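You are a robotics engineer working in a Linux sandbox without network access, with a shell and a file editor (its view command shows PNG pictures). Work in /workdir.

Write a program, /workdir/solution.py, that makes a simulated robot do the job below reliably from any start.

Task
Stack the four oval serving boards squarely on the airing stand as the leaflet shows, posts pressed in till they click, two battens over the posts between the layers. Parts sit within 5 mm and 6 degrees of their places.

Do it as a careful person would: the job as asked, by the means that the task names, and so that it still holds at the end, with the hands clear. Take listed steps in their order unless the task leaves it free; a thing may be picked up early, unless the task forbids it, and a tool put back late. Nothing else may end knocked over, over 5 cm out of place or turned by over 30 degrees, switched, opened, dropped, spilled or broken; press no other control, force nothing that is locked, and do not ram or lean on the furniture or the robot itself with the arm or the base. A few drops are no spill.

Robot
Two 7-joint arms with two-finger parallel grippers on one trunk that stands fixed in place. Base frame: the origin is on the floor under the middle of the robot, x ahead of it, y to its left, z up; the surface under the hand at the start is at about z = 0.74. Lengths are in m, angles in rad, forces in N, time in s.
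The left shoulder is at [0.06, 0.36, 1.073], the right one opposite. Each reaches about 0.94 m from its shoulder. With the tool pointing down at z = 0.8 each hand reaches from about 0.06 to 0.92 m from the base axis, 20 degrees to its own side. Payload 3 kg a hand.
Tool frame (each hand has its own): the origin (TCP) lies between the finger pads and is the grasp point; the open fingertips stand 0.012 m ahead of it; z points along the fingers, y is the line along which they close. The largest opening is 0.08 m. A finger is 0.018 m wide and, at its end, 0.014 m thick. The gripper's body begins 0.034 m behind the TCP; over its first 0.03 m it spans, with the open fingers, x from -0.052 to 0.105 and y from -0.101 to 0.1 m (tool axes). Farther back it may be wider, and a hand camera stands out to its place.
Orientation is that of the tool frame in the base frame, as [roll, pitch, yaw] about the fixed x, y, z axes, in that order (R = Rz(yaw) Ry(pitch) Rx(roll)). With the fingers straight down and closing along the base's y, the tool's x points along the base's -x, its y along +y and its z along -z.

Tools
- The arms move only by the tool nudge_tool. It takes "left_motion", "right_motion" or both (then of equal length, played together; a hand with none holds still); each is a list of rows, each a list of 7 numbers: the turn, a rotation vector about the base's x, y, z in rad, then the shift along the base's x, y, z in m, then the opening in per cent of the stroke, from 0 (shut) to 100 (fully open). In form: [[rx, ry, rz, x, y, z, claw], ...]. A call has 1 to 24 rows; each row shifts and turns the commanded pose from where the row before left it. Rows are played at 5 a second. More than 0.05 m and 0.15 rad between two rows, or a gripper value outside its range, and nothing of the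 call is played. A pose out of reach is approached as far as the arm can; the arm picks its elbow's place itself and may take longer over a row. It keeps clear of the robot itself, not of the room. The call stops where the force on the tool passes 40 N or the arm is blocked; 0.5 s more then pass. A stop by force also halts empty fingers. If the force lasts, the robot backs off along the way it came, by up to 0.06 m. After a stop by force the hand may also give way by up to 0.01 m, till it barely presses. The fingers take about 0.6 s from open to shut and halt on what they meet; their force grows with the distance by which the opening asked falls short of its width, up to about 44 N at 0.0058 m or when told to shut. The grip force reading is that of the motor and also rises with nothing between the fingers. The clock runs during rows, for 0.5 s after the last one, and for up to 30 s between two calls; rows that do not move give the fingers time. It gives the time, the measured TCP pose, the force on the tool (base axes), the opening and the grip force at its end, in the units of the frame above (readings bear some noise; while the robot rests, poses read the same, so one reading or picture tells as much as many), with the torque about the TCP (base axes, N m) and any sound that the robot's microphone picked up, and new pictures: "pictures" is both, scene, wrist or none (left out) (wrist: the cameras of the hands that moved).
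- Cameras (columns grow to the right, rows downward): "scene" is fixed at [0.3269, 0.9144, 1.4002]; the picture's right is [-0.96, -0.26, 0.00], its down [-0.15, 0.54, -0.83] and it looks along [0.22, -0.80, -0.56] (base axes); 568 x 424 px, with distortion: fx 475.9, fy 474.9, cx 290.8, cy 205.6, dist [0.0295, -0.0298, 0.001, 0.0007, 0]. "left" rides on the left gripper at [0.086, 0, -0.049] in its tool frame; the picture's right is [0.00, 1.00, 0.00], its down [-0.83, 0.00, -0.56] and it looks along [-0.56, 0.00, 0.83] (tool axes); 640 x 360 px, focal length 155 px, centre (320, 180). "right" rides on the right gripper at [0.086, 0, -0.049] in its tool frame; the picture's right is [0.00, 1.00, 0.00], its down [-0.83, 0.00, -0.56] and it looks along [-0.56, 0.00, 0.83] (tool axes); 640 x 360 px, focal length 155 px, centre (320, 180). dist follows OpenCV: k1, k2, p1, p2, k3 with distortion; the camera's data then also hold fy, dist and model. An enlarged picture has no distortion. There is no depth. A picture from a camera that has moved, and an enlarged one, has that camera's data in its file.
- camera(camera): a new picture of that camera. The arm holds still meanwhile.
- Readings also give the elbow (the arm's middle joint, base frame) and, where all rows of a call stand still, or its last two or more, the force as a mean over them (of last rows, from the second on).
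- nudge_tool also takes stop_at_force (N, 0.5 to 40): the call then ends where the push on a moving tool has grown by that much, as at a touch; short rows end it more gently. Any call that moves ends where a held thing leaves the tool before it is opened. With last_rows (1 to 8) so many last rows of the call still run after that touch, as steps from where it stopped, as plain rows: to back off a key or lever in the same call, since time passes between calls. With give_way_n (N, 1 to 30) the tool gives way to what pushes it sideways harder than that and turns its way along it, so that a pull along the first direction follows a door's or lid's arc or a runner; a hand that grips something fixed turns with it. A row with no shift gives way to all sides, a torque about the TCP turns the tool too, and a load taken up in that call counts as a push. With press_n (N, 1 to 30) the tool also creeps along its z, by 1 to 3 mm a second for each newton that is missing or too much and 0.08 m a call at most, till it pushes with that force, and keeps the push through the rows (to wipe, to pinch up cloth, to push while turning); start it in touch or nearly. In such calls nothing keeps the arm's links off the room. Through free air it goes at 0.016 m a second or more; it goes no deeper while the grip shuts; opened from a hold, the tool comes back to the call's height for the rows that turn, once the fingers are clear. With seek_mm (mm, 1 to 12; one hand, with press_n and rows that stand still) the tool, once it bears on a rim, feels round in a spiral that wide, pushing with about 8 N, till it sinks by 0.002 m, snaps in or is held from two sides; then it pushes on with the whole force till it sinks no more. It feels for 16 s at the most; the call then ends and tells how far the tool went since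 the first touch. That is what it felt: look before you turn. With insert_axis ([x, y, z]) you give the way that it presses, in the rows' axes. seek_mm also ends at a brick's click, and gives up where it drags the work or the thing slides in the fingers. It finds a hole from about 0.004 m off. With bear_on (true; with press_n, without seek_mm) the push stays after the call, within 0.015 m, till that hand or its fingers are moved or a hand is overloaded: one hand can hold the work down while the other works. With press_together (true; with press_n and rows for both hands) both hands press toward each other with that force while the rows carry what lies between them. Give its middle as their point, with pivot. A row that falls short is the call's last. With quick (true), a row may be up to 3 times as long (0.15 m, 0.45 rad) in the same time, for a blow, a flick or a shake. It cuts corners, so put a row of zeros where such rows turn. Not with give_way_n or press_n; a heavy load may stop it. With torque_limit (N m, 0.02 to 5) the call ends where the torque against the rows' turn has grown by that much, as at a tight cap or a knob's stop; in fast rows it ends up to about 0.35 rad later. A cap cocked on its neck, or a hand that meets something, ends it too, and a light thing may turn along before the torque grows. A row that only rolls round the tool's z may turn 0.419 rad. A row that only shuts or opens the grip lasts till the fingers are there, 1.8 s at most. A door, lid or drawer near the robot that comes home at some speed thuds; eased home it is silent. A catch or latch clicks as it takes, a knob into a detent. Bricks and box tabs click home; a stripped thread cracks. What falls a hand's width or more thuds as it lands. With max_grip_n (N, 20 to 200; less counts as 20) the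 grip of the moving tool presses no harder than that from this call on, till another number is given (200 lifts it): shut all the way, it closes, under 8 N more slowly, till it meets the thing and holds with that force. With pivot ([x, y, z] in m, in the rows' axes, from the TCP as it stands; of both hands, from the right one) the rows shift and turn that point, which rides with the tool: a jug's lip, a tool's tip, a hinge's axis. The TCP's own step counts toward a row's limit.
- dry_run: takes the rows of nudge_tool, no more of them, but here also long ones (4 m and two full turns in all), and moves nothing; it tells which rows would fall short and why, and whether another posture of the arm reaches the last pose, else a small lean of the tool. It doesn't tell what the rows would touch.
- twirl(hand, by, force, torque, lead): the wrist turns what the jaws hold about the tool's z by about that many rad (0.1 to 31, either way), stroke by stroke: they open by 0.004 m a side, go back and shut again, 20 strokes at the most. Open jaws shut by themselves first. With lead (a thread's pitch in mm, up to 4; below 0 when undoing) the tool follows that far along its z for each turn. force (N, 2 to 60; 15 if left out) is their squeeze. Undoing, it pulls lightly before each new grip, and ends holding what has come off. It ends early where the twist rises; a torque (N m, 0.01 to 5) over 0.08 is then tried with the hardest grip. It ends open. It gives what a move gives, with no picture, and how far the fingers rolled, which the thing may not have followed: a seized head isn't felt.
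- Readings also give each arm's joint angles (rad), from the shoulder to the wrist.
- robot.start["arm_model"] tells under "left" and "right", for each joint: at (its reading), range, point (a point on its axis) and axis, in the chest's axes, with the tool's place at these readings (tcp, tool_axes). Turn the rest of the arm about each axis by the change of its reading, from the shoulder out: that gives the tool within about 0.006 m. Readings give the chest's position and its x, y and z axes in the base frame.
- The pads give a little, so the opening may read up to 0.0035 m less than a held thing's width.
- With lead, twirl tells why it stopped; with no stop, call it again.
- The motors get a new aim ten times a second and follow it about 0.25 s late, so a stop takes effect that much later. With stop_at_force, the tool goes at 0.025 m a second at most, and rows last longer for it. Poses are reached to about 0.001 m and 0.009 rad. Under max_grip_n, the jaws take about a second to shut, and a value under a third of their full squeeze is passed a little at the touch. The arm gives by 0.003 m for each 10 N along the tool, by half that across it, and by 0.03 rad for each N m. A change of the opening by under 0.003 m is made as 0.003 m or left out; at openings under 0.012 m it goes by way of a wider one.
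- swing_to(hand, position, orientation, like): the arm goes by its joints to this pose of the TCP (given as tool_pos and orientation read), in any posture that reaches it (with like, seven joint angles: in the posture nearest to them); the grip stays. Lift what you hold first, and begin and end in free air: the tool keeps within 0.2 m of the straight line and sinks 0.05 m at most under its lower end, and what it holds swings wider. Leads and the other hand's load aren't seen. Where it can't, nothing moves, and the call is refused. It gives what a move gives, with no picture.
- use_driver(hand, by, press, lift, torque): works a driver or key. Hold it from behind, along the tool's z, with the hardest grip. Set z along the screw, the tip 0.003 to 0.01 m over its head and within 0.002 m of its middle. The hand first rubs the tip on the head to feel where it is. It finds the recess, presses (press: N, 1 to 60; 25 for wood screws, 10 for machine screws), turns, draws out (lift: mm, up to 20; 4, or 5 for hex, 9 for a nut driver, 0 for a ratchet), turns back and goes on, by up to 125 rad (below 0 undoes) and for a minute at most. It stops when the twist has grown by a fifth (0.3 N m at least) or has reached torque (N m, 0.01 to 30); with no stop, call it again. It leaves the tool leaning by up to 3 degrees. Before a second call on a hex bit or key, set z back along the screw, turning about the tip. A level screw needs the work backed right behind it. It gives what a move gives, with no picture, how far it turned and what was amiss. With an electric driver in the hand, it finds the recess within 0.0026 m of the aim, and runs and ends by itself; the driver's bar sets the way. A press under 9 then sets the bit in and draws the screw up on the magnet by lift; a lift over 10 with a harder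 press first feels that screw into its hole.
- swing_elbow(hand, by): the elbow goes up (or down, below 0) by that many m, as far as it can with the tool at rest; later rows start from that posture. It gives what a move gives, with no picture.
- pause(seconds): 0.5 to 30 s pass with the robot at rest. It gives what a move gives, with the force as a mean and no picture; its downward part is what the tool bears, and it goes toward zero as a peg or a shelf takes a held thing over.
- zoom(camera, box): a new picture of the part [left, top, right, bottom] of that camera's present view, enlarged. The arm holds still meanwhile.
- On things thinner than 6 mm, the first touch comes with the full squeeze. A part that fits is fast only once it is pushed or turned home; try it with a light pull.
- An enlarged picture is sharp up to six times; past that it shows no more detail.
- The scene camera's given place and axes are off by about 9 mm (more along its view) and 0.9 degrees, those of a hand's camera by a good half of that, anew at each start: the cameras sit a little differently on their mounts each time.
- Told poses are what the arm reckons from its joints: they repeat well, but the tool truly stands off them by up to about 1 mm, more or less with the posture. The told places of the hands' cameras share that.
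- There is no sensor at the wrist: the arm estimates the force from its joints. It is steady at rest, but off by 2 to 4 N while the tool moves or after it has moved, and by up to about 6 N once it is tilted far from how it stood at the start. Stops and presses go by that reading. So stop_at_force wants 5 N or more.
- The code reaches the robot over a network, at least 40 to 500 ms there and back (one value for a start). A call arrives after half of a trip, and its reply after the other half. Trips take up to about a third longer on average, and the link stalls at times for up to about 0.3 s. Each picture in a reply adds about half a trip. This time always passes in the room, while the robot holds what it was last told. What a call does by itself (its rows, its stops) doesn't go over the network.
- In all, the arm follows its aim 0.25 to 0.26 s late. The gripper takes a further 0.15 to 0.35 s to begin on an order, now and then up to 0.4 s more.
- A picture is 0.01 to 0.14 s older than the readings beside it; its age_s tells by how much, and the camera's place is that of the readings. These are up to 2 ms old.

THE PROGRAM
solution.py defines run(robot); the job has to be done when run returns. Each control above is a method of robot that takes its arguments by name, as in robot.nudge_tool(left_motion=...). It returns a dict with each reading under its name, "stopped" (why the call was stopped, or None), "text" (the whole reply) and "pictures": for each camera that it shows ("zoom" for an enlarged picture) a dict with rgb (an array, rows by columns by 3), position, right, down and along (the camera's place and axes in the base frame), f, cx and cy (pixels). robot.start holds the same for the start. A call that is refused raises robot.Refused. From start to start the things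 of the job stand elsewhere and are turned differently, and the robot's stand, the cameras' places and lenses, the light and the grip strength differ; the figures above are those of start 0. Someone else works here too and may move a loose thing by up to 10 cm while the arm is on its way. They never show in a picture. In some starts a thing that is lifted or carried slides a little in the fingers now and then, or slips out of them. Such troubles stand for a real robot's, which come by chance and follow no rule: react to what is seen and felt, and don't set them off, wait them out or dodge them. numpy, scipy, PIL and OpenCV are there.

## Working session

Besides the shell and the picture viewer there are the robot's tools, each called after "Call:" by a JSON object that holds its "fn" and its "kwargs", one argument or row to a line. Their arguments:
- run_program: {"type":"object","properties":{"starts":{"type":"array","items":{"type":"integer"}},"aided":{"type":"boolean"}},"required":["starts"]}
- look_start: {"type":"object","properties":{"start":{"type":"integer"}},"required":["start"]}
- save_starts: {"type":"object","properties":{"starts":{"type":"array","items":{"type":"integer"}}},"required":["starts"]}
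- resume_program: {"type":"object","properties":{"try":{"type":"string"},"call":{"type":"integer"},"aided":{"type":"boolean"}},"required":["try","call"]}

Start 0 reads:
time_s: 0.0
left_tool_pos: [0.5157, 0.1816, 1.0843]
left_orientation: [-3.141, 0.0, 3.14]
left_ft_force: [0.0, 0.0, 0.0]
left_torque: [0.0, 0.0, 0.0]
left_opening: 0.0801
left_grip_force: 0.0
left_joint angles: [0.279, -0.183, 0.091, 2.241, 0.019, 1.082, 0.358]
left_elbow: [0.0801, 0.3463, 1.3991]
right_tool_pos: [0.5453, -0.2864, 1.0851]
right_orientation: [-3.142, 0.0, -3.141]
right_ft_force: [0.0, 0.0, 0.0]
right_torque: [0.0, 0.0, 0.0]
right_opening: 0.0801
right_grip_force: 0.0
right_joint angles: [0.075, -0.182, 0.072, 2.238, 0.014, 1.084, 0.138]
right_elbow: [0.084, -0.352, 1.399]
chest position: [0.0001, 0.0, 1.0729]
chest axes: [[1.0, 0.0004, 0.0], [-0.0004, 1.0, 0.0], [0.0, 0.0, 1.0]]
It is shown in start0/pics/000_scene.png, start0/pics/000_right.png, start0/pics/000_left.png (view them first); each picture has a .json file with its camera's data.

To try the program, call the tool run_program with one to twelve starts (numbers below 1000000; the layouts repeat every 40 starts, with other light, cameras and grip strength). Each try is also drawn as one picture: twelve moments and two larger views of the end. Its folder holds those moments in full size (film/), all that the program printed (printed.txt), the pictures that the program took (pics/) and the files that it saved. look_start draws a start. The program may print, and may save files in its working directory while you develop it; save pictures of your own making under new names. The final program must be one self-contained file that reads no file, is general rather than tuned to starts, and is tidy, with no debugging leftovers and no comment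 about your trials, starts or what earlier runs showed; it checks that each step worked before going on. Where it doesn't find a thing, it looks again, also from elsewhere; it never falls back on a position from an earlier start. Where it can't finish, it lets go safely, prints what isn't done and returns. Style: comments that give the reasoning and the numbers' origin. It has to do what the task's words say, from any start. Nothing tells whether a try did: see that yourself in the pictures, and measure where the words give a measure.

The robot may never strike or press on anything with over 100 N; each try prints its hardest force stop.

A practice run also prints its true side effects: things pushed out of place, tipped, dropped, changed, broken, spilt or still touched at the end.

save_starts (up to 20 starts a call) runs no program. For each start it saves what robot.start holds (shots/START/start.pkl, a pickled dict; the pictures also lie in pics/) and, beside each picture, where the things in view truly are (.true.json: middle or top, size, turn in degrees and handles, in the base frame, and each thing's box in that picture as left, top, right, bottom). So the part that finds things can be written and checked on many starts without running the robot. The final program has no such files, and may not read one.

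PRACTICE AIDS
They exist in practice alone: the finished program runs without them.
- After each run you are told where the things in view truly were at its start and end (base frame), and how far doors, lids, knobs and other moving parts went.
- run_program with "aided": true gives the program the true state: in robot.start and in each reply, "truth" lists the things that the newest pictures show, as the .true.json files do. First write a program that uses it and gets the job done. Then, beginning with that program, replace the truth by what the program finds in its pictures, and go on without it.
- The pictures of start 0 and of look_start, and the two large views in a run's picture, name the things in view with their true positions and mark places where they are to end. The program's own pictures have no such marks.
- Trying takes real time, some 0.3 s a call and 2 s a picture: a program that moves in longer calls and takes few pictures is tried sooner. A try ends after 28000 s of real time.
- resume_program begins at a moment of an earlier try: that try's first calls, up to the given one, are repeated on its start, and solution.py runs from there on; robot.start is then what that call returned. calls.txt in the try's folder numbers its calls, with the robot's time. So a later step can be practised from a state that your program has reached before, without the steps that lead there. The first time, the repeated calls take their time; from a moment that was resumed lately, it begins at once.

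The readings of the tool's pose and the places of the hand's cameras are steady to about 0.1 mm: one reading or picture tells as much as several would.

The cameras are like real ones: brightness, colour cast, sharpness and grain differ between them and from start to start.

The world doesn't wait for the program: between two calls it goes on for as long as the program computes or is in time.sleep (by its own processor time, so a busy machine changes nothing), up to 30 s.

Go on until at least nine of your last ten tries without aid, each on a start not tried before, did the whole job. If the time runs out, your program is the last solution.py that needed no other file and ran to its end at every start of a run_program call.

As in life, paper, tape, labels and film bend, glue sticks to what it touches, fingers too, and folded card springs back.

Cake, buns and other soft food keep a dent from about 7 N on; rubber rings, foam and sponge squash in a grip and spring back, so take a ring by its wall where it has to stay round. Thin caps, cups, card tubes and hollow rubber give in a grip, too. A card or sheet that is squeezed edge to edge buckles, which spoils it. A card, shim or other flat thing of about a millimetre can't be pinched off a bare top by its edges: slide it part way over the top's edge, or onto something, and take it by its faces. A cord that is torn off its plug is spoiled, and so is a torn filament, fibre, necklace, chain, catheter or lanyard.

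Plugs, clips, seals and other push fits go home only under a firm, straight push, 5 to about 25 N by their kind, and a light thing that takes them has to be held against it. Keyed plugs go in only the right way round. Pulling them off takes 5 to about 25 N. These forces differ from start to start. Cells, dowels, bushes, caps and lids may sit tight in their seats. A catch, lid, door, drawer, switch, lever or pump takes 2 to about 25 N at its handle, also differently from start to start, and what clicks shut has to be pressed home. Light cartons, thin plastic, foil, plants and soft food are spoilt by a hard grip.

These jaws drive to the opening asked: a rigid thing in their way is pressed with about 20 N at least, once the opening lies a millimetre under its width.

```bash
cd /workdir; ls -laR . | head -50; cat start0/pics/*.json; nproc; python3 -c "import cv2, numpy, scipy; print(cv2.__version__, numpy.__version__, scipy.__version__)"
```

```text
.:
total 16
drwxr-xr-x  4 agent agent 4096 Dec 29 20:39 .
drwxr-xr-x 22 root  root  4096 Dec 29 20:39 ..
drwxr-xr-x  2 agent agent 4096 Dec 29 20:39 pics
drwxr-xr-x  3 agent agent 4096 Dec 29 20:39 start0

./pics:
total 8
drwxr-xr-x 2 agent agent 4096 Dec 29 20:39 .
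drwxr-xr-x 4 agent agent 4096 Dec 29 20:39 ..

./start0:
total 12
drwxr-xr-x 3 agent agent 4096 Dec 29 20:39 .
drwxr-xr-x 4 agent agent 4096 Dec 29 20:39 ..
drwxr-xr-x 2 agent agent 4096 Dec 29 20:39 pics

./start0/pics:
total 1024
drwxr-xr-x 2 agent agent   4096 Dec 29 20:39 .
drwxr-xr-x 3 agent agent   4096 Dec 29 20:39 ..
-rw-r--r-- 1 agent agent    195 Jan  1  1970 000_left.json
-rw-r--r-- 1 agent agent 295889 Jan  1  1970 000_left.png
-rw-r--r-- 1 agent agent    196 Jan  1  1970 000_right.json
-rw-r--r-- 1 agent agent 356102 Jan  1  1970 000_right.png
-rw-r--r-- 1 agent agent    274 Jan  1  1970 000_scene.json
-rw-r--r-- 1 agent agent 369096 Jan  1  1970 000_scene.png
{"position": [0.4294, 0.182, 1.1332], "right": [0.0026, 1.0, 0.0016], "down": [0.8269, -0.0031, 0.5623], "along": [0.5623, -0.0001, -0.8269], "f": 155.0, "cx": 320.0, "cy": 180.0, "age_s": 0.023}{"position": [0.4594, -0.2863, 1.1343], "right": [0.0002, 1.0, 0.0019], "down": [0.8265, -0.0011, 0.5629], "along": [0.5629, 0.0014, -0.8265], "f": 155.0, "cx": 320.0, "cy": 180.0, "age_s": 0.046}{"position": [0.3269, 0.9144, 1.4002], "right": [-0.965, -0.2623, 0.0], "down": [-0.1477, 0.5433, -0.8264], "along": [0.2168, -0.7975, -0.563], "f": 475.9, "cx": 290.8, "cy": 205.6, "fy": 474.9, "dist": [0.0295, -0.0298, 0.001, 0.0007, 0], "model": "radial", "age_s": 0.035}2
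4.12.0 2.3.5 1.16.1
```

View /workdir/start0/pics/000_scene.png

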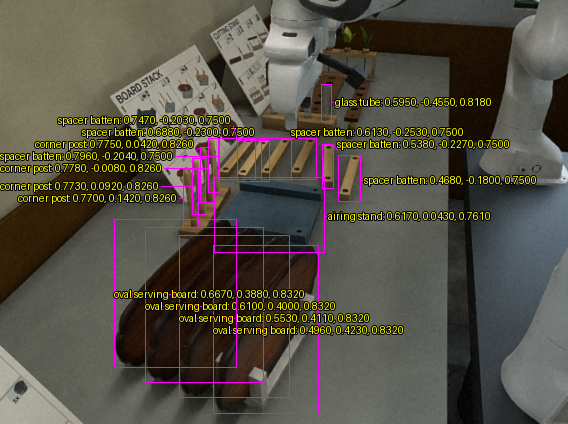

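View /workdir/start0/pics/000_left.png

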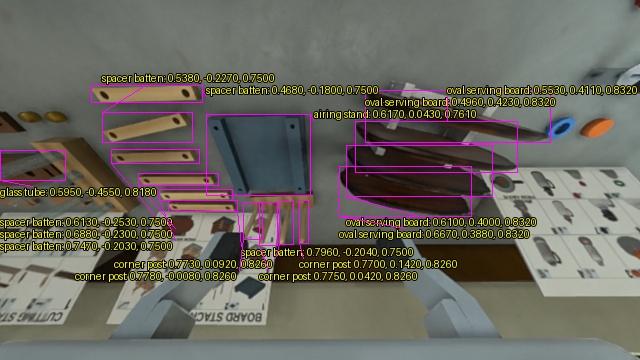

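View /workdir/start0/pics/000_right.png

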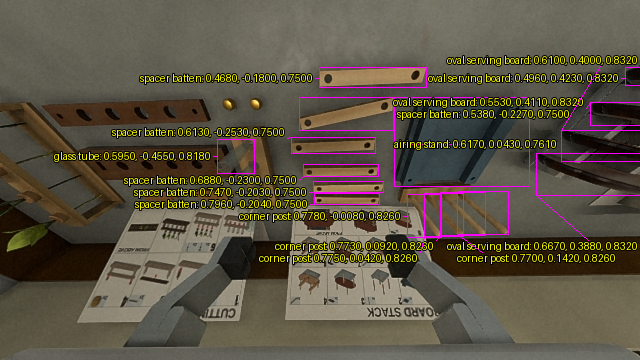

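Call:
{"fn": "save_starts", "kwargs": {
  "starts": [0,1,2,3,4,5,6,7,8,9,10,11,12,13,14,15,16,17,18,19]
}}

```text
shots/0: start.pkl, pics/000_scene.true.json, pics/000_right.true.json, pics/000_left.true.json
shots/1: start.pkl, pics/000_scene.true.json, pics/000_right.true.json, pics/000_left.true.json
shots/2: start.pkl, pics/000_scene.true.json, pics/000_right.true.json, pics/000_left.true.json
shots/3: start.pkl, pics/000_scene.true.json, pics/000_right.true.json, pics/000_left.true.json
shots/4: start.pkl, pics/000_scene.true.json, pics/000_right.true.json, pics/000_left.true.json
shots/5: start.pkl, pics/000_scene.true.json, pics/000_right.true.json, pics/000_left.true.json
shots/6: start.pkl, pics/000_scene.true.json, pics/000_right.true.json, pics/000_left.true.json
shots/7: start.pkl, pics/000_scene.true.json, pics/000_right.true.json, pics/000_left.true.json
shots/8: start.pkl, pics/000_scene.true.json, pics/000_right.true.json, pics/000_left.true.json
shots/9: start.pkl, pics/000_scene.true.json, pics/000_right.true.json, pics/000_left.true.json
shots/10: start.pkl, pics/000_scene.true.json, pics/000_right.true.json, pics/000_left.true.json
shots/11: start.pkl, pics/000_scene.true.json, pics/000_right.true.json, pics/000_left.true.json
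shots/12: start.pkl, pics/000_scene.true.json, pics/000_right.true.json, pics/000_left.true.json
shots/13: start.pkl, pics/000_scene.true.json, pics/000_right.true.json, pics/000_left.true.json
shots/14: start.pkl, pics/000_scene.true.json, pics/000_right.true.json, pics/000_left.true.json
shots/15: start.pkl, pics/000_scene.true.json, pics/000_right.true.json, pics/000_left.true.json
shots/16: start.pkl, pics/000_scene.true.json, pics/000_right.true.json, pics/000_left.true.json
shots/17: start.pkl, pics/000_scene.true.json, pics/000_right.true.json, pics/000_left.true.json
shots/18: start.pkl, pics/000_scene.true.json, pics/000_right.true.json, pics/000_left.true.json
shots/19: start.pkl, pics/000_scene.true.json, pics/000_right.true.json, pics/000_left.true.json
```

```bash
cd /workdir; ls -R shots/0 | head; ls pics | head; cat shots/0/pics/*scene*.true.json; python3 -c "
import pickle
d=pickle.load(open('shots/0/start.pkl','rb'))
for k,v in d.items():
    if k=='pictures':
        for c,p in v.items(): print(c,{a:(b if a!='rgb' else b.shape) for a,b in p.items()})
    else: print(k,v)
"
```

```text
shots/0:
pics
start.pkl

shots/0/pics:
000_left.json
000_left.png
000_left.true.json
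000_right.json
000_right.png
{"time_s": 0.0, "things": [{"name": "airing stand", "centre": [0.617, 0.043, 0.761], "size": [0.22, 0.21, 0.042], "yaw": -89.0, "tilt": 0, "foot_top_z": [0.74, 0.782], "box": [214, 177, 324, 252]}, {"name": "oval serving board", "centre": [0.496, 0.423, 0.832], "size": [0.32, 0.154, 0.018], "yaw": -101.0, "tilt": 89, "foot_top_z": [0.755, 0.909], "box": [213, 245, 318, 413]}, {"name": "spacer batten", "centre": [0.468, -0.18, 0.75], "size": [0.026, 0.208, 0.02], "yaw": -179.0, "tilt": 0, "foot_top_z": [0.74, 0.76], "box": [338, 155, 360, 201]}, {"name": "spacer batten", "centre": [0.538, -0.227, 0.75], "size": [0.026, 0.208, 0.02], "yaw": -169.0, "tilt": 0, "foot_top_z": [0.74, 0.76], "box": [322, 144, 333, 188]}, {"name": "oval serving board", "centre": [0.553, 0.411, 0.832], "size": [0.32, 0.154, 0.018], "yaw": -101.0, "tilt": 89, "foot_top_z": [0.755, 0.909], "box": [179, 235, 289, 397]}, {"name": "spacer batten", "centre": [0.613, -0.253, 0.75], "size": [0.026, 0.208, 0.02], "yaw": -178.0, "tilt": 0, "foot_top_z": [0.74, 0.76], "box": [291, 138, 316, 179]}, {"name": "spacer batten", "centre": [0.688, -0.23, 0.75], "size": [0.026, 0.208, 0.02], "yaw": 180.0, "tilt": 0, "foot_top_z": [0.74, 0.76], "box": [261, 138, 291, 179]}, {"name": "oval serving board", "centre": [0.61, 0.4, 0.832], "size": [0.32, 0.154, 0.018], "yaw": -101.0, "tilt": 89, "foot_top_z": [0.755, 0.909], "box": [145, 227, 263, 382]}, {"name": "spacer batten", "centre": [0.747, -0.203, 0.75], "size": [0.026, 0.208, 0.02], "yaw": -180.0, "tilt": 0, "foot_top_z": [0.74, 0.76], "box": [237, 140, 269, 181]}, {"name": "spacer batten", "centre": [0.796, -0.204, 0.75], "size": [0.026, 0.208, 0.02], "yaw": 179.0, "tilt": 0, "foot_top_z": [0.74, 0.76], "box": [218, 138, 255, 179]},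 {"name": "oval serving board", "centre": [0.667, 0.388, 0.832], "size": [0.32, 0.154, 0.018], "yaw": -101.0, "tilt": 89, "foot_top_z": [0.755, 0.909], "box": [114, 219, 236, 367]}, {"name": "corner post", "centre": [0.77, 0.142, 0.826], "size": [0.014, 0.014, 0.159], "yaw": 93.0, "tilt": 0, "foot_top_z": [0.747, 0.906], "box": [183, 169, 198, 227]}, {"name": "corner post", "centre": [0.773, 0.092, 0.826], "size": [0.014, 0.014, 0.159], "yaw": 93.0, "tilt": 0, "foot_top_z": [0.747, 0.906], "box": [192, 158, 205, 214]}, {"name": "corner post", "centre": [0.775, 0.042, 0.826], "size": [0.014, 0.014, 0.159], "yaw": 93.0, "tilt": 0, "foot_top_z": [0.747, 0.906], "box": [200, 147, 213, 202]}, {"name": "corner post", "centre": [0.778, -0.008, 0.826], "size": [0.014, 0.014, 0.159], "yaw": 93.0, "tilt": 0, "foot_top_z": [0.747, 0.906], "box": [208, 138, 219, 192]}, {"name": "glass tube", "centre": [0.595, -0.455, 0.818], "size": [0.025, 0.025, 0.145], "yaw": 90.0, "tilt": 0, "foot_top_z": [0.746, 0.891], "box": [321, 84, 331, 121]}]}stopped None
text time_s: 0.0
left_tool_pos: [0.5157, 0.1816, 1.0843]
left_orientation: [-3.141, 0.0, 3.14]
left_ft_force: [0.0, 0.0, 0.0]
left_torque: [0.0, 0.0, 0.0]
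left_opening: 0.0801
left_grip_force: 0.0
left_joint angles: [0.279, -0.183, 0.091, 2.241, 0.019, 1.082, 0.358]
left_elbow: [0.0801, 0.3463, 1.3991]
right_tool_pos: [0.5453, -0.2864, 1.0851]
right_orientation: [-3.142, 0.0, -3.141]
right_ft_force: [0.0, 0.0, 0.0]
right_torque: [0.0, 0.0, 0.0]
right_opening: 0.0801
right_grip_force: 0.0
right_joint angles: [0.075, -0.182, 0.072, 2.238, 0.014, 1.084, 0.138]
right_elbow: [0.084, -0.352, 1.399]
chest position: [0.0001, 0.0, 1.0729]
chest axes: [[1.0, 0.0004, 0.0], [-0.0004, 1.0, 0.0], [0.0, 0.0, 1.0]]
time_s 0.0
left_tool_pos [0.5157, 0.1816, 1.0843]
left_orientation [-3.141, 0.0, 3.14]
left_ft_force [0.0, 0.0, 0.0]
left_torque [0.0, 0.0, 0.0]
left_opening 0.0801
left_grip_force 0.0
left_joint angles [0.279, -0.183, 0.091, 2.241, 0.019, 1.082, 0.358]
left_elbow [0.0801, 0.3463, 1.3991]
right_tool_pos [0.5453, -0.2864, 1.0851]
right_orientation [-3.142, 0.0, -3.141]
right_ft_force [0.0, 0.0, 0.0]
right_torque [0.0, 0.0, 0.0]
right_opening 0.0801
right_grip_force 0.0
right_joint angles [0.075, -0.182, 0.072, 2.238, 0.014, 1.084, 0.138]
right_elbow [0.084, -0.352, 1.399]
chest position [0.0001, 0.0, 1.0729]
chest axes [[1.0, 0.0004, 0.0], [-0.0004, 1.0, 0.0], [0.0, 0.0, 1.0]]
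scene {'position': array([0.3269, 0.9144, 1.4002]), 'right': array([-0.965 , -0.2623,  0.    ]), 'down': array([-0.1477,  0.5433, -0.8264]), 'along': array([ 0.2168, -0.7975, -0.563 ]), 'f': 475.9, 'cx': 290.8, 'cy': 205.6, 'fy': 474.9, 'dist': array([ 0.0295, -0.0298,  0.001 ,  0.0007,  0.    ]), 'model': 'radial', 'age_s': 0.035, 'rgb': (424, 568, 3)}
right {'position': array([ 0.4594, -0.2863,  1.1343]), 'right': array([2.0e-04, 1.0e+00, 1.9e-03]), 'down': array([ 0.8265, -0.0011,  0.5629]), 'along': array([ 0.5629,  0.0014, -0.8265]), 'f': 155.0, 'cx': 320.0, 'cy': 180.0, 'age_s': 0.046, 'rgb': (360, 640, 3)}
left {'position': array([0.4294, 0.182 , 1.1332]), 'right': array([0.0026, 1.    , 0.0016]), 'down': array([ 0.8269, -0.0031,  0.5623]), 'along': array([ 5.623e-01, -1.000e-04, -8.269e-01]), 'f': 155.0, 'cx': 320.0, 'cy': 180.0, 'age_s': 0.023, 'rgb': (360, 640, 3)}
arm_model {'left': {'at': [0.27873, -0.18274, 0.09058, 2.241, 0.01868, 1.0828, 0.35692], 'range': [[-2.86234, 2.86234], [-1.72788, 1.72788], [-2.86234, 2.86234], [0.10472, 3.03687], [-2.86234, 2.86234], [-0.57596, 3.12414], [-3.64774, 2.07694]], 'point': [[0.06, 0.36, 0.0], [0.06, 0.36, 0.0], [0.0048, 0.3758, 0.3107], [0.0804, 0.3464, 0.3257], [0.4336, 0.2122, 0.2184], [0.4336, 0.2122, 0.2184], [0.516, 0.1813, 0.1114]], 'axis': [[0.0, 0.0, -1.0], [0.2751, 0.9614, 0.0], [0.1747, -0.05, -0.9834], [0.3595, 0.933, 0.0164], [-0.8269, 0.3103, 0.469], [0.3513, 0.9362, -0.0001], [0.0002, 0.0, 1.0]], 'slides': [False, False, False, False, False, False, False], 'tcp': [0.516, 0.1813, 0.0114], 'tool_axes': [[-1.0, 0.0021, 0.0002], [0.0021, 1.0, 0.0], [-0.0002, 0.0, -1.0]]}, 'right': {'at': [0.07522, -0.18082, 0.07138, 2.23769, 0.01484, 1.08385, 0.1384], 'range': [[-2.86234, 2.86234], [-1.72788, 1.72788], [-2.86234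, 2.86234], [0.10472, 3.03687], [-2.86234, 2.86234], [-0.57596, 3.12414], [-3.64774, 2.07694]], 'point': [[0.06, -0.36, 0.0], [0.06, -0.36, 0.0], [0.0033, -0.3643, 0.3108], [0.0836, -0.3523, 0.3256], [0.4578, -0.2989, 0.2191], [0.4578, -0.2989, 0.2191], [0.545, -0.2867, 0.1121]], 'axis': [[0.0, 0.0, 1.0], [-0.0751, 0.9972, 0.0], [-0.1794, -0.0135, 0.9837], [-0.1449, 0.9894, -0.0128], [0.8755, 0.1221, -0.4675], [-0.138, 0.9904, 0.0002], [0.0005, 0.0003, -1.0]], 'slides': [False, False, False, False, False, False, False], 'tcp': [0.5451, -0.2867, 0.0121], 'tool_axes': [[-1.0, -0.0001, -0.0005], [-0.0001, 1.0, 0.0003], [0.0005, 0.0003, -1.0]]}}
```

```bash
cd /workdir; cat > /tmp/m.py <<'E'
import pickle, numpy as np, json
from PIL import Image
ims=[]
for s in range(20):
    d=pickle.load(open(f'shots/{s}/start.pkl','rb'))
    ims.append(d['pictures']['scene']['rgb'])
    print(s,d['left_tool_pos'],d['right_tool_pos'],d['chest position'],d['pictures']['scene']['position'])
    T={}
    for c in ['scene','left','right']:
        for t in json.load(open(f'shots/{s}/pics/000_{c}.true.json'))['things']:
            T[(t['name'],tuple(t['centre']))]=t
    for k in sorted(T):
        t=T[k]; print('   ',t['name'],t['centre'],t['size'],t['yaw'],t['tilt'],t['foot_top_z'])
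for k in range(0,20,6):
    a=ims[k:k+6]
    while len(a)<6: a.append(a[0]*0)
    Image.fromarray(np.vstack([np.hstack(a[:3]),np.hstack(a[3:])])).save(f'/tmp/m{k}.png')
E
python3 /tmp/m.py | head -150
```

```text
0 [0.5157, 0.1816, 1.0843] [0.5453, -0.2864, 1.0851] [0.0001, 0.0, 1.0729] [0.3269 0.9144 1.4002]
    airing stand [0.617, 0.043, 0.761] [0.22, 0.21, 0.042] -89.0 0 [0.74, 0.782]
    corner post [0.77, 0.142, 0.826] [0.014, 0.014, 0.159] 93.0 0 [0.747, 0.906]
    corner post [0.773, 0.092, 0.826] [0.014, 0.014, 0.159] 93.0 0 [0.747, 0.906]
    corner post [0.775, 0.042, 0.826] [0.014, 0.014, 0.159] 93.0 0 [0.747, 0.906]
    corner post [0.778, -0.008, 0.826] [0.014, 0.014, 0.159] 93.0 0 [0.747, 0.906]
    glass tube [0.595, -0.455, 0.818] [0.025, 0.025, 0.145] 90.0 0 [0.746, 0.891]
    oval serving board [0.496, 0.423, 0.832] [0.32, 0.154, 0.018] -101.0 89 [0.755, 0.909]
    oval serving board [0.553, 0.411, 0.832] [0.32, 0.154, 0.018] -101.0 89 [0.755, 0.909]
    oval serving board [0.61, 0.4, 0.832] [0.32, 0.154, 0.018] -101.0 89 [0.755, 0.909]
    oval serving board [0.667, 0.388, 0.832] [0.32, 0.154, 0.018] -101.0 89 [0.755, 0.909]
    spacer batten [0.468, -0.18, 0.75] [0.026, 0.208, 0.02] -179.0 0 [0.74, 0.76]
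    spacer batten [0.538, -0.227, 0.75] [0.026, 0.208, 0.02] -169.0 0 [0.74, 0.76]
    spacer batten [0.613, -0.253, 0.75] [0.026, 0.208, 0.02] -178.0 0 [0.74, 0.76]
    spacer batten [0.688, -0.23, 0.75] [0.026, 0.208, 0.02] 180.0 0 [0.74, 0.76]
    spacer batten [0.747, -0.203, 0.75] [0.026, 0.208, 0.02] -180.0 0 [0.74, 0.76]
    spacer batten [0.796, -0.204, 0.75] [0.026, 0.208, 0.02] 179.0 0 [0.74, 0.76]
1 [0.6132, 0.1994, 1.0826] [0.5576, -0.2988, 1.0396] [0.0001, -0.0, 1.073] [0.0762 0.7341 1.4744]
    airing stand [0.618, 0.028, 0.761] [0.22, 0.21, 0.042] -13.0 0 [0.74, 0.782]
    corner post [0.842, 0.228, 0.826] [0.014, 0.014, 0.159] 91.0 0 [0.747, 0.906]
    corner post [0.843, 0.128, 0.826] [0.014, 0.014, 0.159] 91.0 0 [0.747, 0.906]
    corner post [0.843, 0.178, 0.826] [0.014, 0.014, 0.159] 91.0 0 [0.747, 0.906]
    corner post [0.844, 0.078, 0.826] [0.014, 0.014, 0.159] 91.0 0 [0.747, 0.906]
    glass tube [0.645, -0.505, 0.818] [0.025, 0.025, 0.145] 90.0 0 [0.746, 0.891]
    oval serving board [0.571, 0.354, 0.832] [0.32, 0.154, 0.018] -72.0 89 [0.755, 0.909]
    oval serving board [0.626, 0.371, 0.832] [0.32, 0.154, 0.018] -72.0 89 [0.755, 0.909]
    oval serving board [0.681, 0.389, 0.832] [0.32, 0.154, 0.018] -72.0 89 [0.755, 0.909]
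    oval serving board [0.737, 0.407, 0.832] [0.32, 0.154, 0.018] -72.0 89 [0.755, 0.909]
    spacer batten [0.482, -0.252, 0.75] [0.026, 0.208, 0.02] -158.0 0 [0.74, 0.76]
    spacer batten [0.589, -0.244, 0.75] [0.026, 0.208, 0.02] -166.0 0 [0.74, 0.76]
    spacer batten [0.666, -0.24, 0.75] [0.026, 0.208, 0.02] -175.0 0 [0.74, 0.76]
    spacer batten [0.741, -0.222, 0.75] [0.026, 0.208, 0.02] 180.0 0 [0.74, 0.76]
    spacer batten [0.788, -0.286, 0.75] [0.026, 0.208, 0.02] -179.0 0 [0.74, 0.76]
    spacer batten [0.839, -0.288, 0.75] [0.026, 0.208, 0.02] -177.0 0 [0.74, 0.76]
2 [0.5798, 0.3254, 0.9928] [0.4685, -0.2371, 1.0305] [-0.0001, 0.0, 1.0729] [ 0.1172 -0.7632  2.272 ]
    airing stand [0.589, 0.163, 0.761] [0.22, 0.21, 0.042] -106.0 0 [0.74, 0.782]
    corner post [0.779, 0.229, 0.826] [0.014, 0.014, 0.159] 91.0 0 [0.747, 0.906]
    corner post [0.78, 0.179, 0.826] [0.014, 0.014, 0.159] 91.0 0 [0.747, 0.906]
    corner post [0.781, 0.079, 0.826] [0.014, 0.014, 0.159] 91.0 0 [0.747, 0.906]
    corner post [0.781, 0.129, 0.826] [0.014, 0.014, 0.159] 91.0 0 [0.747, 0.906]
    glass tube [0.595, -0.355, 0.818] [0.025, 0.025, 0.145] 90.0 0 [0.746, 0.891]
    oval serving board [0.661, 0.466, 0.832] [0.32, 0.154, 0.018] -70.0 89 [0.755, 0.909]
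    oval serving board [0.716, 0.487, 0.832] [0.32, 0.154, 0.018] -70.0 89 [0.755, 0.909]
    oval serving board [0.77, 0.507, 0.832] [0.32, 0.154, 0.018] -70.0 89 [0.755, 0.909]
    oval serving board [0.825, 0.527, 0.832] [0.32, 0.154, 0.018] -70.0 89 [0.755, 0.909]
    spacer batten [0.453, -0.148, 0.75] [0.026, 0.208, 0.02] 154.0 0 [0.74, 0.76]
    spacer batten [0.564, -0.126, 0.75] [0.026, 0.208, 0.02] -177.0 0 [0.74, 0.76]
    spacer batten [0.624, -0.11, 0.75] [0.026, 0.208, 0.02] -178.0 0 [0.74, 0.76]
    spacer batten [0.68, -0.136, 0.75] [0.026, 0.208, 0.02] -177.0 0 [0.74, 0.76]
    spacer batten [0.731, -0.154, 0.75] [0.026, 0.208, 0.02] 180.0 0 [0.74, 0.76]
    spacer batten [0.782, -0.163, 0.75] [0.026, 0.208, 0.02] 179.0 0 [0.74, 0.76]
3 [0.6013, 0.2269, 1.02] [0.5883, -0.2254, 1.0399] [-0.0001, -0.0, 1.0731] [ 0.026  -0.842   2.2429]
    airing stand [0.599, 0.087, 0.761] [0.22, 0.21, 0.042] -85.0 0 [0.74, 0.782]
    corner post [0.768, 0.075, 0.826] [0.014, 0.014, 0.159] 86.0 0 [0.747, 0.906]
    corner post [0.771, 0.125, 0.826] [0.014, 0.014, 0.159] 86.0 0 [0.747, 0.906]
    corner post [0.774, 0.175, 0.826] [0.014, 0.014, 0.159] 86.0 0 [0.747, 0.906]
    corner post [0.778, 0.225, 0.826] [0.014, 0.014, 0.159] 86.0 0 [0.747, 0.906]
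    glass tube [0.595, -0.405, 0.818] [0.025, 0.025, 0.145] 90.0 0 [0.746, 0.891]
    oval serving board [0.682, 0.503, 0.832] [0.32, 0.154, 0.018] -87.0 89 [0.755, 0.909]
    oval serving board [0.74, 0.506, 0.832] [0.32, 0.154, 0.018] -87.0 89 [0.755, 0.909]
    oval serving board [0.798, 0.509, 0.832] [0.32, 0.154, 0.018] -87.0 89 [0.755, 0.909]
    oval serving board [0.856, 0.511, 0.832] [0.32, 0.154, 0.018] -87.0 89 [0.755, 0.909]
    spacer batten [0.394, -0.149, 0.75] [0.026, 0.208, 0.02] -157.0 0 [0.74, 0.76]
    spacer batten [0.561, -0.163, 0.75] [0.026, 0.208, 0.02] -178.0 0 [0.74, 0.76]
    spacer batten [0.619, -0.19, 0.75] [0.026, 0.208, 0.02] 176.0 0 [0.74, 0.76]
    spacer batten [0.675, -0.219, 0.75] [0.026, 0.208, 0.02] -180.0 0 [0.74, 0.76]
    spacer batten [0.734, -0.236, 0.75] [0.026, 0.208, 0.02] -4.0 0 [0.74, 0.76]
    spacer batten [0.79, -0.196, 0.75] [0.026, 0.208, 0.02] 178.0 0 [0.74, 0.76]
4 [0.5331, 0.255, 1.067] [0.6342, -0.2356, 1.0864] [0.0, -0.0, 1.073] [0.2634 0.1745 1.8433]
    airing stand [0.546, 0.121, 0.761] [0.22, 0.21, 0.042] -111.0 0 [0.74, 0.782]
    corner post [0.783, 0.043, 0.826] [0.014, 0.014, 0.159] 89.0 0 [0.747, 0.906]
    corner post [0.783, 0.093, 0.826] [0.014, 0.014, 0.159] 89.0 0 [0.747, 0.906]
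    corner post [0.784, 0.143, 0.826] [0.014, 0.014, 0.159] 89.0 0 [0.747, 0.906]
    corner post [0.785, 0.193, 0.826] [0.014, 0.014, 0.159] 89.0 0 [0.747, 0.906]
    glass tube [0.651, -0.405, 0.818] [0.025, 0.025, 0.145] 90.0 0 [0.746, 0.891]
    oval serving board [0.626, 0.443, 0.832] [0.32, 0.154, 0.018] -66.0 89 [0.755, 0.909]
    oval serving board [0.679, 0.467, 0.832] [0.32, 0.154, 0.018] -66.0 89 [0.755, 0.909]
    oval serving board [0.732, 0.491, 0.832] [0.32, 0.154, 0.018] -66.0 89 [0.755, 0.909]
    oval serving board [0.784, 0.515, 0.832] [0.32, 0.154, 0.018] -66.0 89 [0.755, 0.909]
    spacer batten [0.49, -0.166, 0.75] [0.026, 0.208, 0.02] 178.0 0 [0.74, 0.76]
    spacer batten [0.576, -0.164, 0.75] [0.026, 0.208, 0.02] 178.0 0 [0.74, 0.76]
    spacer batten [0.635, -0.158, 0.75] [0.026, 0.208, 0.02] -177.0 0 [0.74, 0.76]
    spacer batten [0.694, -0.157, 0.75] [0.026, 0.208, 0.02] 179.0 0 [0.74, 0.76]
    spacer batten [0.742, -0.168, 0.75] [0.026, 0.208, 0.02] 177.0 0 [0.74, 0.76]
    spacer batten [0.793, -0.119, 0.75] [0.026, 0.208, 0.02] -179.0 0 [0.74, 0.76]
5 [0.622, 0.2893, 1.0246] [0.5854, -0.2551, 1.017] [0.0002, -0.0001, 1.0731] [ 0.2433 -0.5614  1.9768]
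    airing stand [0.582, 0.153, 0.761] [0.22, 0.21, 0.042] -80.0 0 [0.74, 0.782]
    corner post [0.781, 0.023, 0.826] [0.014, 0.014, 0.159] 87.0 0 [0.747, 0.906]
    corner post [0.783, 0.073, 0.826] [0.014, 0.014, 0.159] 87.0 0 [0.747, 0.906]
    corner post [0.785, 0.123, 0.826] [0.014, 0.014, 0.159] 87.0 0 [0.747, 0.906]
    corner post [0.788, 0.173, 0.826] [0.014, 0.014, 0.159] 87.0 0 [0.747, 0.906]
    glass tube [0.595, -0.405, 0.818] [0.025, 0.025, 0.145] 90.0 0 [0.746, 0.891]
    oval serving board [0.664, 0.46, 0.832] [0.32, 0.154, 0.018] -93.0 89 [0.755, 0.909]
    oval serving board [0.722, 0.457, 0.832] [0.32, 0.154, 0.018] -93.0 89 [0.755, 0.909]
    oval serving board [0.779, 0.455, 0.832] [0.32, 0.154, 0.018] -93.0 89 [0.755, 0.909]
    oval serving board [0.837, 0.452, 0.832] [0.32, 0.154, 0.018] -93.0 89 [0.755, 0.909]
    spacer batten [0.429, -0.174, 0.75] [0.026, 0.208, 0.02] -170.0 0 [0.74, 0.76]
    spacer batten [0.545, -0.214, 0.75] [0.026, 0.208, 0.02] -179.0 0 [0.74, 0.76]
    spacer batten [0.607, -0.152, 0.75] [0.026, 0.208, 0.02] 175.0 0 [0.74, 0.76]
    spacer batten [0.681, -0.106, 0.75] [0.026, 0.208, 0.02] 177.0 0 [0.74, 0.76]
    spacer batten [0.751, -0.166, 0.75] [0.026, 0.208, 0.02] -178.0 0 [0.74, 0.76]
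    spacer batten [0.796, -0.17, 0.75] [0.026, 0.208, 0.02] -180.0 0 [0.74, 0.76]
6 [0.5743, 0.2955, 1.0255] [0.5928, -0.2098, 1.0964] [-0.0001, -0.0001, 1.0729] [0.3371 0.1611 1.8949]
    airing stand [0.611, 0.168, 0.761] [0.22, 0.21, 0.042] -85.0 0 [0.74, 0.782]
    board holder [0.583, 0.487, 0.777] [0.188, 0.236, 0.075] -103.0 0 [0.74, 0.815]
    corner post [0.785, 0.095, 0.826] [0.014, 0.014, 0.159] 90.0 0 [0.747, 0.906]
    corner post [0.786, 0.145, 0.826] [0.014, 0.014, 0.159] 90.0 0 [0.747, 0.906]
    corner post [0.786, 0.195, 0.826] [0.014, 0.014, 0.159] 90.0 0 [0.747, 0.906]
    corner post [0.786, 0.245, 0.826] [0.014, 0.014, 0.159] 90.0 0 [0.747, 0.906]
    oval serving board [0.499, 0.507, 0.832] [0.32, 0.154, 0.018] -103.0 89 [0.755, 0.909]
    oval serving board [0.556, 0.493, 0.832] [0.32, 0.154, 0.018] -103.0 89 [0.755, 0.909]
    oval serving board [0.612, 0.48, 0.832] [0.32, 0.154, 0.018] -103.0 89 [0.755, 0.909]
    oval serving board [0.669, 0.466, 0.832] [0.32, 0.154, 0.018] -103.0 89 [0.755, 0.909]
    spacer batten [0.441, -0.122, 0.75] [0.026, 0.208, 0.02] 165.0 0 [0.74, 0.76]
    spacer batten [0.524, -0.119, 0.75] [0.026, 0.208, 0.02] 7.0 0 [0.74, 0.76]
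    spacer batten [0.615, -0.135, 0.75] [0.026, 0.208, 0.02] -167.0 0 [0.74, 0.76]
    spacer batten [0.681, -0.158, 0.75] [0.026, 0.208, 0.02] 180.0 0 [0.74, 0.76]
    spacer batten [0.746, -0.2, 0.75] [0.026, 0.208, 0.02] -177.0 0 [0.74, 0.76]
    spacer batten [0.802, -0.158, 0.75] [0.026, 0.208, 0.02] 179.0 0 [0.74, 0.76]
7 [0.6047, 0.1987, 1.0784] [0.5133, -0.2903, 0.9904] [0.0001, 0.0002, 1.0731] [0.0318 0.8031 1.4309]
    airing stand [0.62, 0.054, 0.761] [0.22, 0.21, 0.042] -95.0 0 [0.74, 0.782]
    corner post [0.786, -0.014, 0.826] [0.014, 0.014, 0.159] 88.0 0 [0.747, 0.906]
    corner post [0.787, 0.036, 0.826] [0.014, 0.014, 0.159] 88.0 0 [0.747, 0.906]
    corner post [0.788, 0.086, 0.826] [0.014, 0.014, 0.159] 88.0 0 [0.747, 0.906]
    corner post [0.79, 0.136, 0.826] [0.014, 0.014, 0.159] 88.0 0 [0.747, 0.906]
    glass tube [0.595, -0.455, 0.818] [0.025, 0.025, 0.145] 90.0 0 [0.746, 0.891]
    oval serving board [0.49, 0.452, 0.832] [0.32, 0.154, 0.018] -96.0 89 [0.755, 0.909]
    oval serving board [0.548, 0.446, 0.832] [0.32, 0.154, 0.018] -96.0 89 [0.755, 0.909]
    oval serving board [0.606, 0.44, 0.832] [0.32, 0.154, 0.018] -96.0 89 [0.755, 0.909]
    oval serving board [0.663, 0.434, 0.832] [0.32, 0.154, 0.018] -96.0 89 [0.755, 0.909]
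    spacer batten [0.415, -0.201, 0.75] [0.026, 0.208, 0.02] -160.0 0 [0.74, 0.76]
    spacer batten [0.522, -0.255, 0.75] [0.026, 0.208, 0.02] -168.0 0 [0.74, 0.76]
    spacer batten [0.615, -0.252, 0.75] [0.026, 0.208, 0.02] 179.0 0 [0.74, 0.76]
    spacer batten [0.672, -0.207, 0.75] [0.026, 0.208, 0.02] 180.0 0 [0.74, 0.76]
    spacer batten [0.727, -0.279, 0.75] [0.026, 0.208, 0.02] 7.0 0 [0.74, 0.76]
    spacer batten [0.798, -0.232, 0.75] [0.026, 0.208, 0.02] 175.0 0 [0.74, 0.76]
8 [0.5917, 0.3452, 0.9951] [0.5038, -0.2194, 1.0537] [0.0, 0.0001, 1.0731] [ 0.4492 -0.3376  1.6796]
    airing stand [0.661, 0.169, 0.761] [0.22, 0.21, 0.042] -82.0 0 [0.74, 0.782]
    corner post [0.829, 0.11, 0.826] [0.014, 0.014, 0.159] 90.0 0 [0.747, 0.906]
    corner post [0.829, 0.16, 0.826] [0.014, 0.014, 0.159] 90.0 0 [0.747, 0.906]
    corner post [0.829, 0.21, 0.826] [0.014, 0.014, 0.159] 90.0 0 [0.747, 0.906]
    corner post [0.829, 0.26, 0.826] [0.014, 0.014, 0.159] 90.0 0 [0.747, 0.906]
    glass tube [0.645, -0.355, 0.818] [0.025, 0.025, 0.145] 90.0 0 [0.746, 0.891]
    oval serving board [0.695, 0.511, 0.832] [0.32, 0.154, 0.018] -104.0 89 [0.755, 0.909]
    oval serving board [0.751, 0.497, 0.832] [0.32, 0.154, 0.018] -104.0 89 [0.755, 0.909]
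    oval serving board [0.808, 0.483, 0.832] [0.32, 0.154, 0.018] -104.0 89 [0.755, 0.909]
    oval serving board [0.864, 0.47, 0.832] [0.32, 0.154, 0.018] -104.0 89 [0.755, 0.909]
    spacer batten [0.537, -0.098, 0.75] [0.026, 0.208, 0.02] 165.0 0 [0.74, 0.76]
    spacer batten [0.605, -0.121, 0.75] [0.026, 0.208, 0.02] -180.0 0 [0.74, 0.76]
    spacer batten [0.653, -0.131, 0.75] [0.026, 0.208, 0.02] -180.0 0 [0.74, 0.76]Traceback (most recent call last):
  File "/tmp/m.py", line 7, in <module>
    print(s,d['left_tool_pos'],d['right_tool_pos'],d['chest position'],d['pictures']['scene']['position'])
    ~~~~~^^^^^^^^^^^^^^^^^^^^^^^^^^^^^^^^^^^^^^^^^^^^^^^^^^^^^^^^^^^^^^^^^^^^^^^^^^^^^^^^^^^^^^^^^^^^^^^^^
BrokenPipeError: [Errno 32] Broken pipe
```

View /tmp/m0.png

```text
The path /tmp/m0.png does not exist. Please provide a valid path.
```

Call:
{"fn": "save_starts", "kwargs": {
  "starts": [20,21,22,23,24,25,26,27,28,29,30,31,32,33,34,35,36,37,38,39]
}}

```text
shots/20: start.pkl, pics/000_scene.true.json, pics/000_right.true.json, pics/000_left.true.json
shots/21: start.pkl, pics/000_scene.true.json, pics/000_right.true.json, pics/000_left.true.json
shots/22: start.pkl, pics/000_scene.true.json, pics/000_right.true.json, pics/000_left.true.json
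shots/23: start.pkl, pics/000_scene.true.json, pics/000_right.true.json, pics/000_left.true.json
shots/24: start.pkl, pics/000_scene.true.json, pics/000_right.true.json, pics/000_left.true.json
shots/25: start.pkl, pics/000_scene.true.json, pics/000_right.true.json, pics/000_left.true.json
shots/26: start.pkl, pics/000_scene.true.json, pics/000_right.true.json, pics/000_left.true.json
shots/27: start.pkl, pics/000_scene.true.json, pics/000_right.true.json, pics/000_left.true.json
shots/28: start.pkl, pics/000_scene.true.json, pics/000_right.true.json, pics/000_left.true.json
shots/29: start.pkl, pics/000_scene.true.json, pics/000_right.true.json, pics/000_left.true.json
shots/30: start.pkl, pics/000_scene.true.json, pics/000_right.true.json, pics/000_left.true.json
shots/31: start.pkl, pics/000_scene.true.json, pics/000_right.true.json, pics/000_left.true.json
shots/32: start.pkl, pics/000_scene.true.json, pics/000_right.true.json, pics/000_left.true.json
shots/33: start.pkl, pics/000_scene.true.json, pics/000_right.true.json, pics/000_left.true.json
shots/34: start.pkl, pics/000_scene.true.json, pics/000_right.true.json, pics/000_left.true.json
shots/35: start.pkl, pics/000_scene.true.json, pics/000_right.true.json, pics/000_left.true.json
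shots/36: start.pkl, pics/000_scene.true.json, pics/000_right.true.json, pics/000_left.true.json
shots/37: start.pkl, pics/000_scene.true.json, pics/000_right.true.json, pics/000_left.true.json
shots/38: start.pkl, pics/000_scene.true.json, pics/000_right.true.json, pics/000_left.true.json
shots/39: start.pkl, pics/000_scene.true.json, pics/000_right.true.json, pics/000_left.true.json
```

```bash
cd /workdir; cat > /tmp/m.py <<'E'
import pickle, numpy as np, json
from PIL import Image
ims=[]
for s in range(40):
    d=pickle.load(open(f'shots/{s}/start.pkl','rb'))
    ims.append(d['pictures']['scene']['rgb'])
    T={}
    for c in ['scene','left','right']:
        for t in json.load(open(f'shots/{s}/pics/000_{c}.true.json'))['things']:
            T[(t['name'],tuple(t['centre']))]=t
    L=[T[k] for k in sorted(T)]
    g=lambda n:[t for t in L if t['name']==n]
    f=lambda t:'(%.2f,%.2f,%d)'%(t['centre'][0],t['centre'][1],t['yaw'])
    st=g('airing stand');p=g('corner post');b=g('oval serving board');bt=g('spacer batten')
    print(s,ims[-1].shape[:2],'S',f(st[0]),'P',len(p),f(p[0]),f(p[-1]),'B',len(b),f(b[0]),f(b[-1]),'T',len(bt),f(bt[0]),f(bt[-1]),set(t['name'] for t in L)-{'airing stand','corner post','oval serving board','spacer batten','glass tube'}, st[0]['size'],b[0]['size'],p[0]['size'],bt[0]['size']) if s<2 else print(s,'S',f(st[0]),'P',len(p),f(p[0]),f(p[-1]),'B',len(b),f(b[0]),f(b[-1]),'T',len(bt),f(bt[0]),f(bt[-1]),set(t['name'] for t in L)-{'airing stand','corner post','oval serving board','spacer batten','glass tube'},st[0]['size']==[0.22, 0.21, 0.042],b[0]['size']==[0.32, 0.154, 0.018])
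ims=[np.array(Image.fromarray(a).resize((568,424))) for a in ims]
for k in range(0,40,6):
    a=ims[k:k+6]
    while len(a)<6: a.append(a[0]*0)
    Image.fromarray(np.vstack([np.hstack(a[:3]),np.hstack(a[3:])])).save(f'/tmp/m{k}.png')
E
python3 /tmp/m.py
```

```text
0 (424, 568) S (0.62,0.04,-89) P 4 (0.77,0.14,93) (0.78,-0.01,93) B 4 (0.50,0.42,-101) (0.67,0.39,-101) T 6 (0.47,-0.18,-179) (0.80,-0.20,179) set() [0.22, 0.21, 0.042] [0.32, 0.154, 0.018] [0.014, 0.014, 0.159] [0.026, 0.208, 0.02]
1 (424, 568) S (0.62,0.03,-13) P 4 (0.84,0.23,91) (0.84,0.08,91) B 4 (0.57,0.35,-72) (0.74,0.41,-72) T 6 (0.48,-0.25,-158) (0.84,-0.29,-177) set() [0.22, 0.21, 0.042] [0.32, 0.154, 0.018] [0.014, 0.014, 0.159] [0.026, 0.208, 0.02]
2 S (0.59,0.16,-106) P 4 (0.78,0.23,91) (0.78,0.13,91) B 4 (0.66,0.47,-70) (0.82,0.53,-70) T 6 (0.45,-0.15,154) (0.78,-0.16,179) set() True True
3 S (0.60,0.09,-85) P 4 (0.77,0.07,86) (0.78,0.23,86) B 4 (0.68,0.50,-87) (0.86,0.51,-87) T 6 (0.39,-0.15,-157) (0.79,-0.20,178) set() True True
4 S (0.55,0.12,-111) P 4 (0.78,0.04,89) (0.79,0.19,89) B 4 (0.63,0.44,-66) (0.78,0.52,-66) T 6 (0.49,-0.17,178) (0.79,-0.12,-179) set() True True
5 S (0.58,0.15,-80) P 4 (0.78,0.02,87) (0.79,0.17,87) B 4 (0.66,0.46,-93) (0.84,0.45,-93) T 6 (0.43,-0.17,-170) (0.80,-0.17,-180) set() True True
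6 S (0.61,0.17,-85) P 4 (0.79,0.10,90) (0.79,0.24,90) B 4 (0.50,0.51,-103) (0.67,0.47,-103) T 6 (0.44,-0.12,165) (0.80,-0.16,179) {'board holder'} True True
7 S (0.62,0.05,-95) P 4 (0.79,-0.01,88) (0.79,0.14,88) B 4 (0.49,0.45,-96) (0.66,0.43,-96) T 6 (0.41,-0.20,-160) (0.80,-0.23,175) set() True True
8 S (0.66,0.17,-82) P 4 (0.83,0.11,90) (0.83,0.26,90) B 4 (0.69,0.51,-104) (0.86,0.47,-104) T 6 (0.54,-0.10,165) (0.85,-0.11,179) set() True True
9 S (0.61,0.13,-93) P 4 (0.77,0.23,95) (0.78,0.08,95) B 4 (0.47,0.46,-86) (0.64,0.47,-86) T 6 (0.46,-0.10,175) (0.79,-0.12,2) set() True True
10 S (0.58,0.07,-115) P 4 (0.78,0.01,87) (0.78,0.16,87) B 4 (0.69,0.43,-110) (0.85,0.37,-110) T 6 (0.44,-0.22,-154) (0.80,-0.22,-180) {'tea leaf basket'} True True
11 S (0.64,0.13,-94) P 4 (0.83,0.05,87) (0.84,0.20,87) B 4 (0.56,0.47,-104) (0.73,0.43,-104) T 6 (0.53,-0.11,176) (0.84,-0.16,180) set() True True
12 S (0.59,0.10,-111) P 4 (0.78,0.04,90) (0.78,0.19,90) B 4 (0.64,0.50,-91) (0.82,0.49,-91) T 6 (0.39,-0.15,165) (0.78,-0.16,180) set() True True
13 S (0.65,0.05,-88) P 4 (0.81,0.00,90) (0.81,0.15,90) B 4 (0.57,0.40,-92) (0.74,0.39,-92) T 6 (0.54,-0.28,157) (0.84,-0.26,-174) {'board holder'} True True
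14 S (0.60,0.20,-89) P 4 (0.78,0.08,88) (0.79,0.23,88) B 4 (0.49,0.62,-117) (0.64,0.54,-117) T 6 (0.40,-0.02,175) (0.80,-0.07,-180) set() True True
15 S (0.58,0.10,-65) P 4 (0.77,0.16,91) (0.77,0.06,91) B 4 (0.51,0.45,-95) (0.68,0.44,-95) T 6 (0.51,-0.27,174) (0.79,-0.15,1) set() True True
16 S (0.60,0.11,-85) P 4 (0.78,0.05,90) (0.78,0.20,90) B 4 (0.65,0.42,-83) (0.82,0.44,-83) T 6 (0.48,-0.14,165) (0.80,-0.17,-180) set() True True
17 S (0.57,0.10,-89) P 4 (0.75,0.18,69) (0.80,0.32,69) B 4 (0.45,0.55,-117) (0.60,0.47,-117) T 6 (0.43,-0.19,-169) (0.80,-0.17,178) set() True True
18 S (0.64,0.09,-67) P 4 (0.84,0.20,91) (0.84,0.05,91) B 4 (0.58,0.46,-95) (0.75,0.44,-95) T 6 (0.45,-0.12,176) (0.85,-0.24,179) set() True True
19 S (0.61,0.13,-96) P 4 (0.77,-0.01,88) (0.78,0.14,88) B 4 (0.70,0.44,-93) (0.87,0.43,-93) T 6 (0.47,-0.12,-12) (0.80,-0.20,-179) set() True True
20 S (0.59,0.19,-98) P 4 (0.76,0.09,87) (0.77,0.24,87) B 4 (0.68,0.51,-87) (0.85,0.52,-87) T 6 (0.42,-0.04,-5) (0.78,-0.11,-177) set() True True
21 S (0.57,0.11,-87) P 4 (0.74,0.12,77) (0.77,0.27,77) B 4 (0.49,0.53,-109) (0.66,0.47,-109) T 6 (0.50,-0.18,-179) (0.80,-0.17,-180) set() True True
22 S (0.56,0.12,-88) P 4 (0.78,0.26,92) (0.78,0.11,92) B 4 (0.50,0.53,-99) (0.67,0.50,-99) T 6 (0.41,-0.14,153) (0.80,-0.17,177) {'post holder'} True True
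23 S (0.56,0.13,-90) P 4 (0.74,0.20,96) (0.76,0.06,96) B 4 (0.47,0.47,-107) (0.64,0.42,-107) T 6 (0.43,-0.12,162) (0.80,-0.18,-180) set() True True
24 S (0.59,0.15,72) P 4 (0.77,0.06,87) (0.78,0.21,87) B 4 (0.44,0.45,-63) (0.59,0.53,-63) T 6 (0.50,-0.18,175) (0.80,-0.14,-180) set() True True
25 S (0.57,0.12,-107) P 4 (0.77,0.20,97) (0.79,0.05,97) B 4 (0.51,0.44,-68) (0.67,0.50,-68) T 6 (0.48,-0.15,-163) (0.81,-0.20,-180) set() True True
26 S (0.58,0.12,-95) P 4 (0.76,0.13,91) (0.76,-0.02,91) B 4 (0.51,0.42,-62) (0.66,0.50,-62) T 6 (0.46,-0.19,178) (0.78,-0.17,177) set() True True
27 S (0.64,0.15,-88) P 4 (0.80,0.24,100) (0.83,0.10,100) B 4 (0.61,0.51,-111) (0.77,0.45,-111) T 6 (0.49,-0.12,3) (0.84,-0.15,-177) set() True True
28 S (0.63,0.15,-162) P 4 (0.84,0.21,83) (0.86,0.36,83) B 4 (0.56,0.59,-108) (0.73,0.53,-108) T 6 (0.43,-0.09,169) (0.84,-0.10,-178) set() True True
29 S (0.61,0.14,-88) P 4 (0.77,0.08,88) (0.77,0.23,88) B 4 (0.56,0.46,-100) (0.73,0.43,-100) T 6 (0.49,-0.14,177) (0.80,-0.17,-180) set() True True
30 S (0.59,0.06,-93) P 4 (0.77,0.19,93) (0.77,0.04,93) B 4 (0.49,0.46,-104) (0.66,0.42,-104) T 6 (0.42,-0.23,145) (0.80,-0.22,-180) set() True True
31 S (0.61,0.17,-85) P 4 (0.77,0.26,94) (0.78,0.11,94) B 4 (0.52,0.47,-75) (0.69,0.52,-75) T 6 (0.39,-0.07,148) (0.80,-0.16,179) set() True True
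32 S (0.63,0.23,-86) P 4 (0.79,0.13,89) (0.79,0.28,89) B 4 (0.68,0.56,-99) (0.85,0.53,-99) T 6 (0.49,-0.04,168) (0.84,-0.09,-3) set() True True
33 S (0.66,0.20,-100) P 4 (0.83,0.25,90) (0.83,0.20,90) B 4 (0.59,0.55,-79) (0.76,0.59,-79) T 6 (0.52,-0.10,-178) (0.85,-0.07,-180) set() True True
34 S (0.58,0.13,-104) P 4 (0.77,0.16,91) (0.77,0.11,91) B 4 (0.49,0.46,-87) (0.66,0.47,-87) T 6 (0.46,-0.14,-175) (0.79,-0.19,-176) set() True True
35 S (0.62,0.23,-82) P 4 (0.79,0.28,92) (0.80,0.13,92) B 4 (0.57,0.58,-80) (0.74,0.61,-80) T 6 (0.45,-0.06,154) (0.85,-0.07,-180) set() True True
36 S (0.58,0.07,-102) P 4 (0.78,0.14,92) (0.78,-0.01,92) B 4 (0.50,0.40,-67) (0.66,0.47,-67) T 6 (0.45,-0.25,-169) (0.79,-0.21,177) set() True True
37 S (0.60,0.17,-85) P 4 (0.78,0.25,91) (0.79,0.10,91) B 4 (0.61,0.50,-87) (0.79,0.51,-87) T 6 (0.42,-0.16,159) (0.80,-0.19,-179) {'tea leaf basket'} True True
38 S (0.56,0.04,-94) P 4 (0.75,-0.04,86) (0.76,0.11,86) B 4 (0.66,0.39,-104) (0.83,0.35,-104) T 6 (0.48,-0.23,-169) (0.80,-0.27,-180) set() True True
39 S (0.58,0.27,-90) P 4 (0.74,0.13,85) (0.75,0.28,85) B 4 (0.66,0.61,-107) (0.83,0.56,-107) T 6 (0.45,-0.07,-145) (0.79,-0.07,177) set() True True
```

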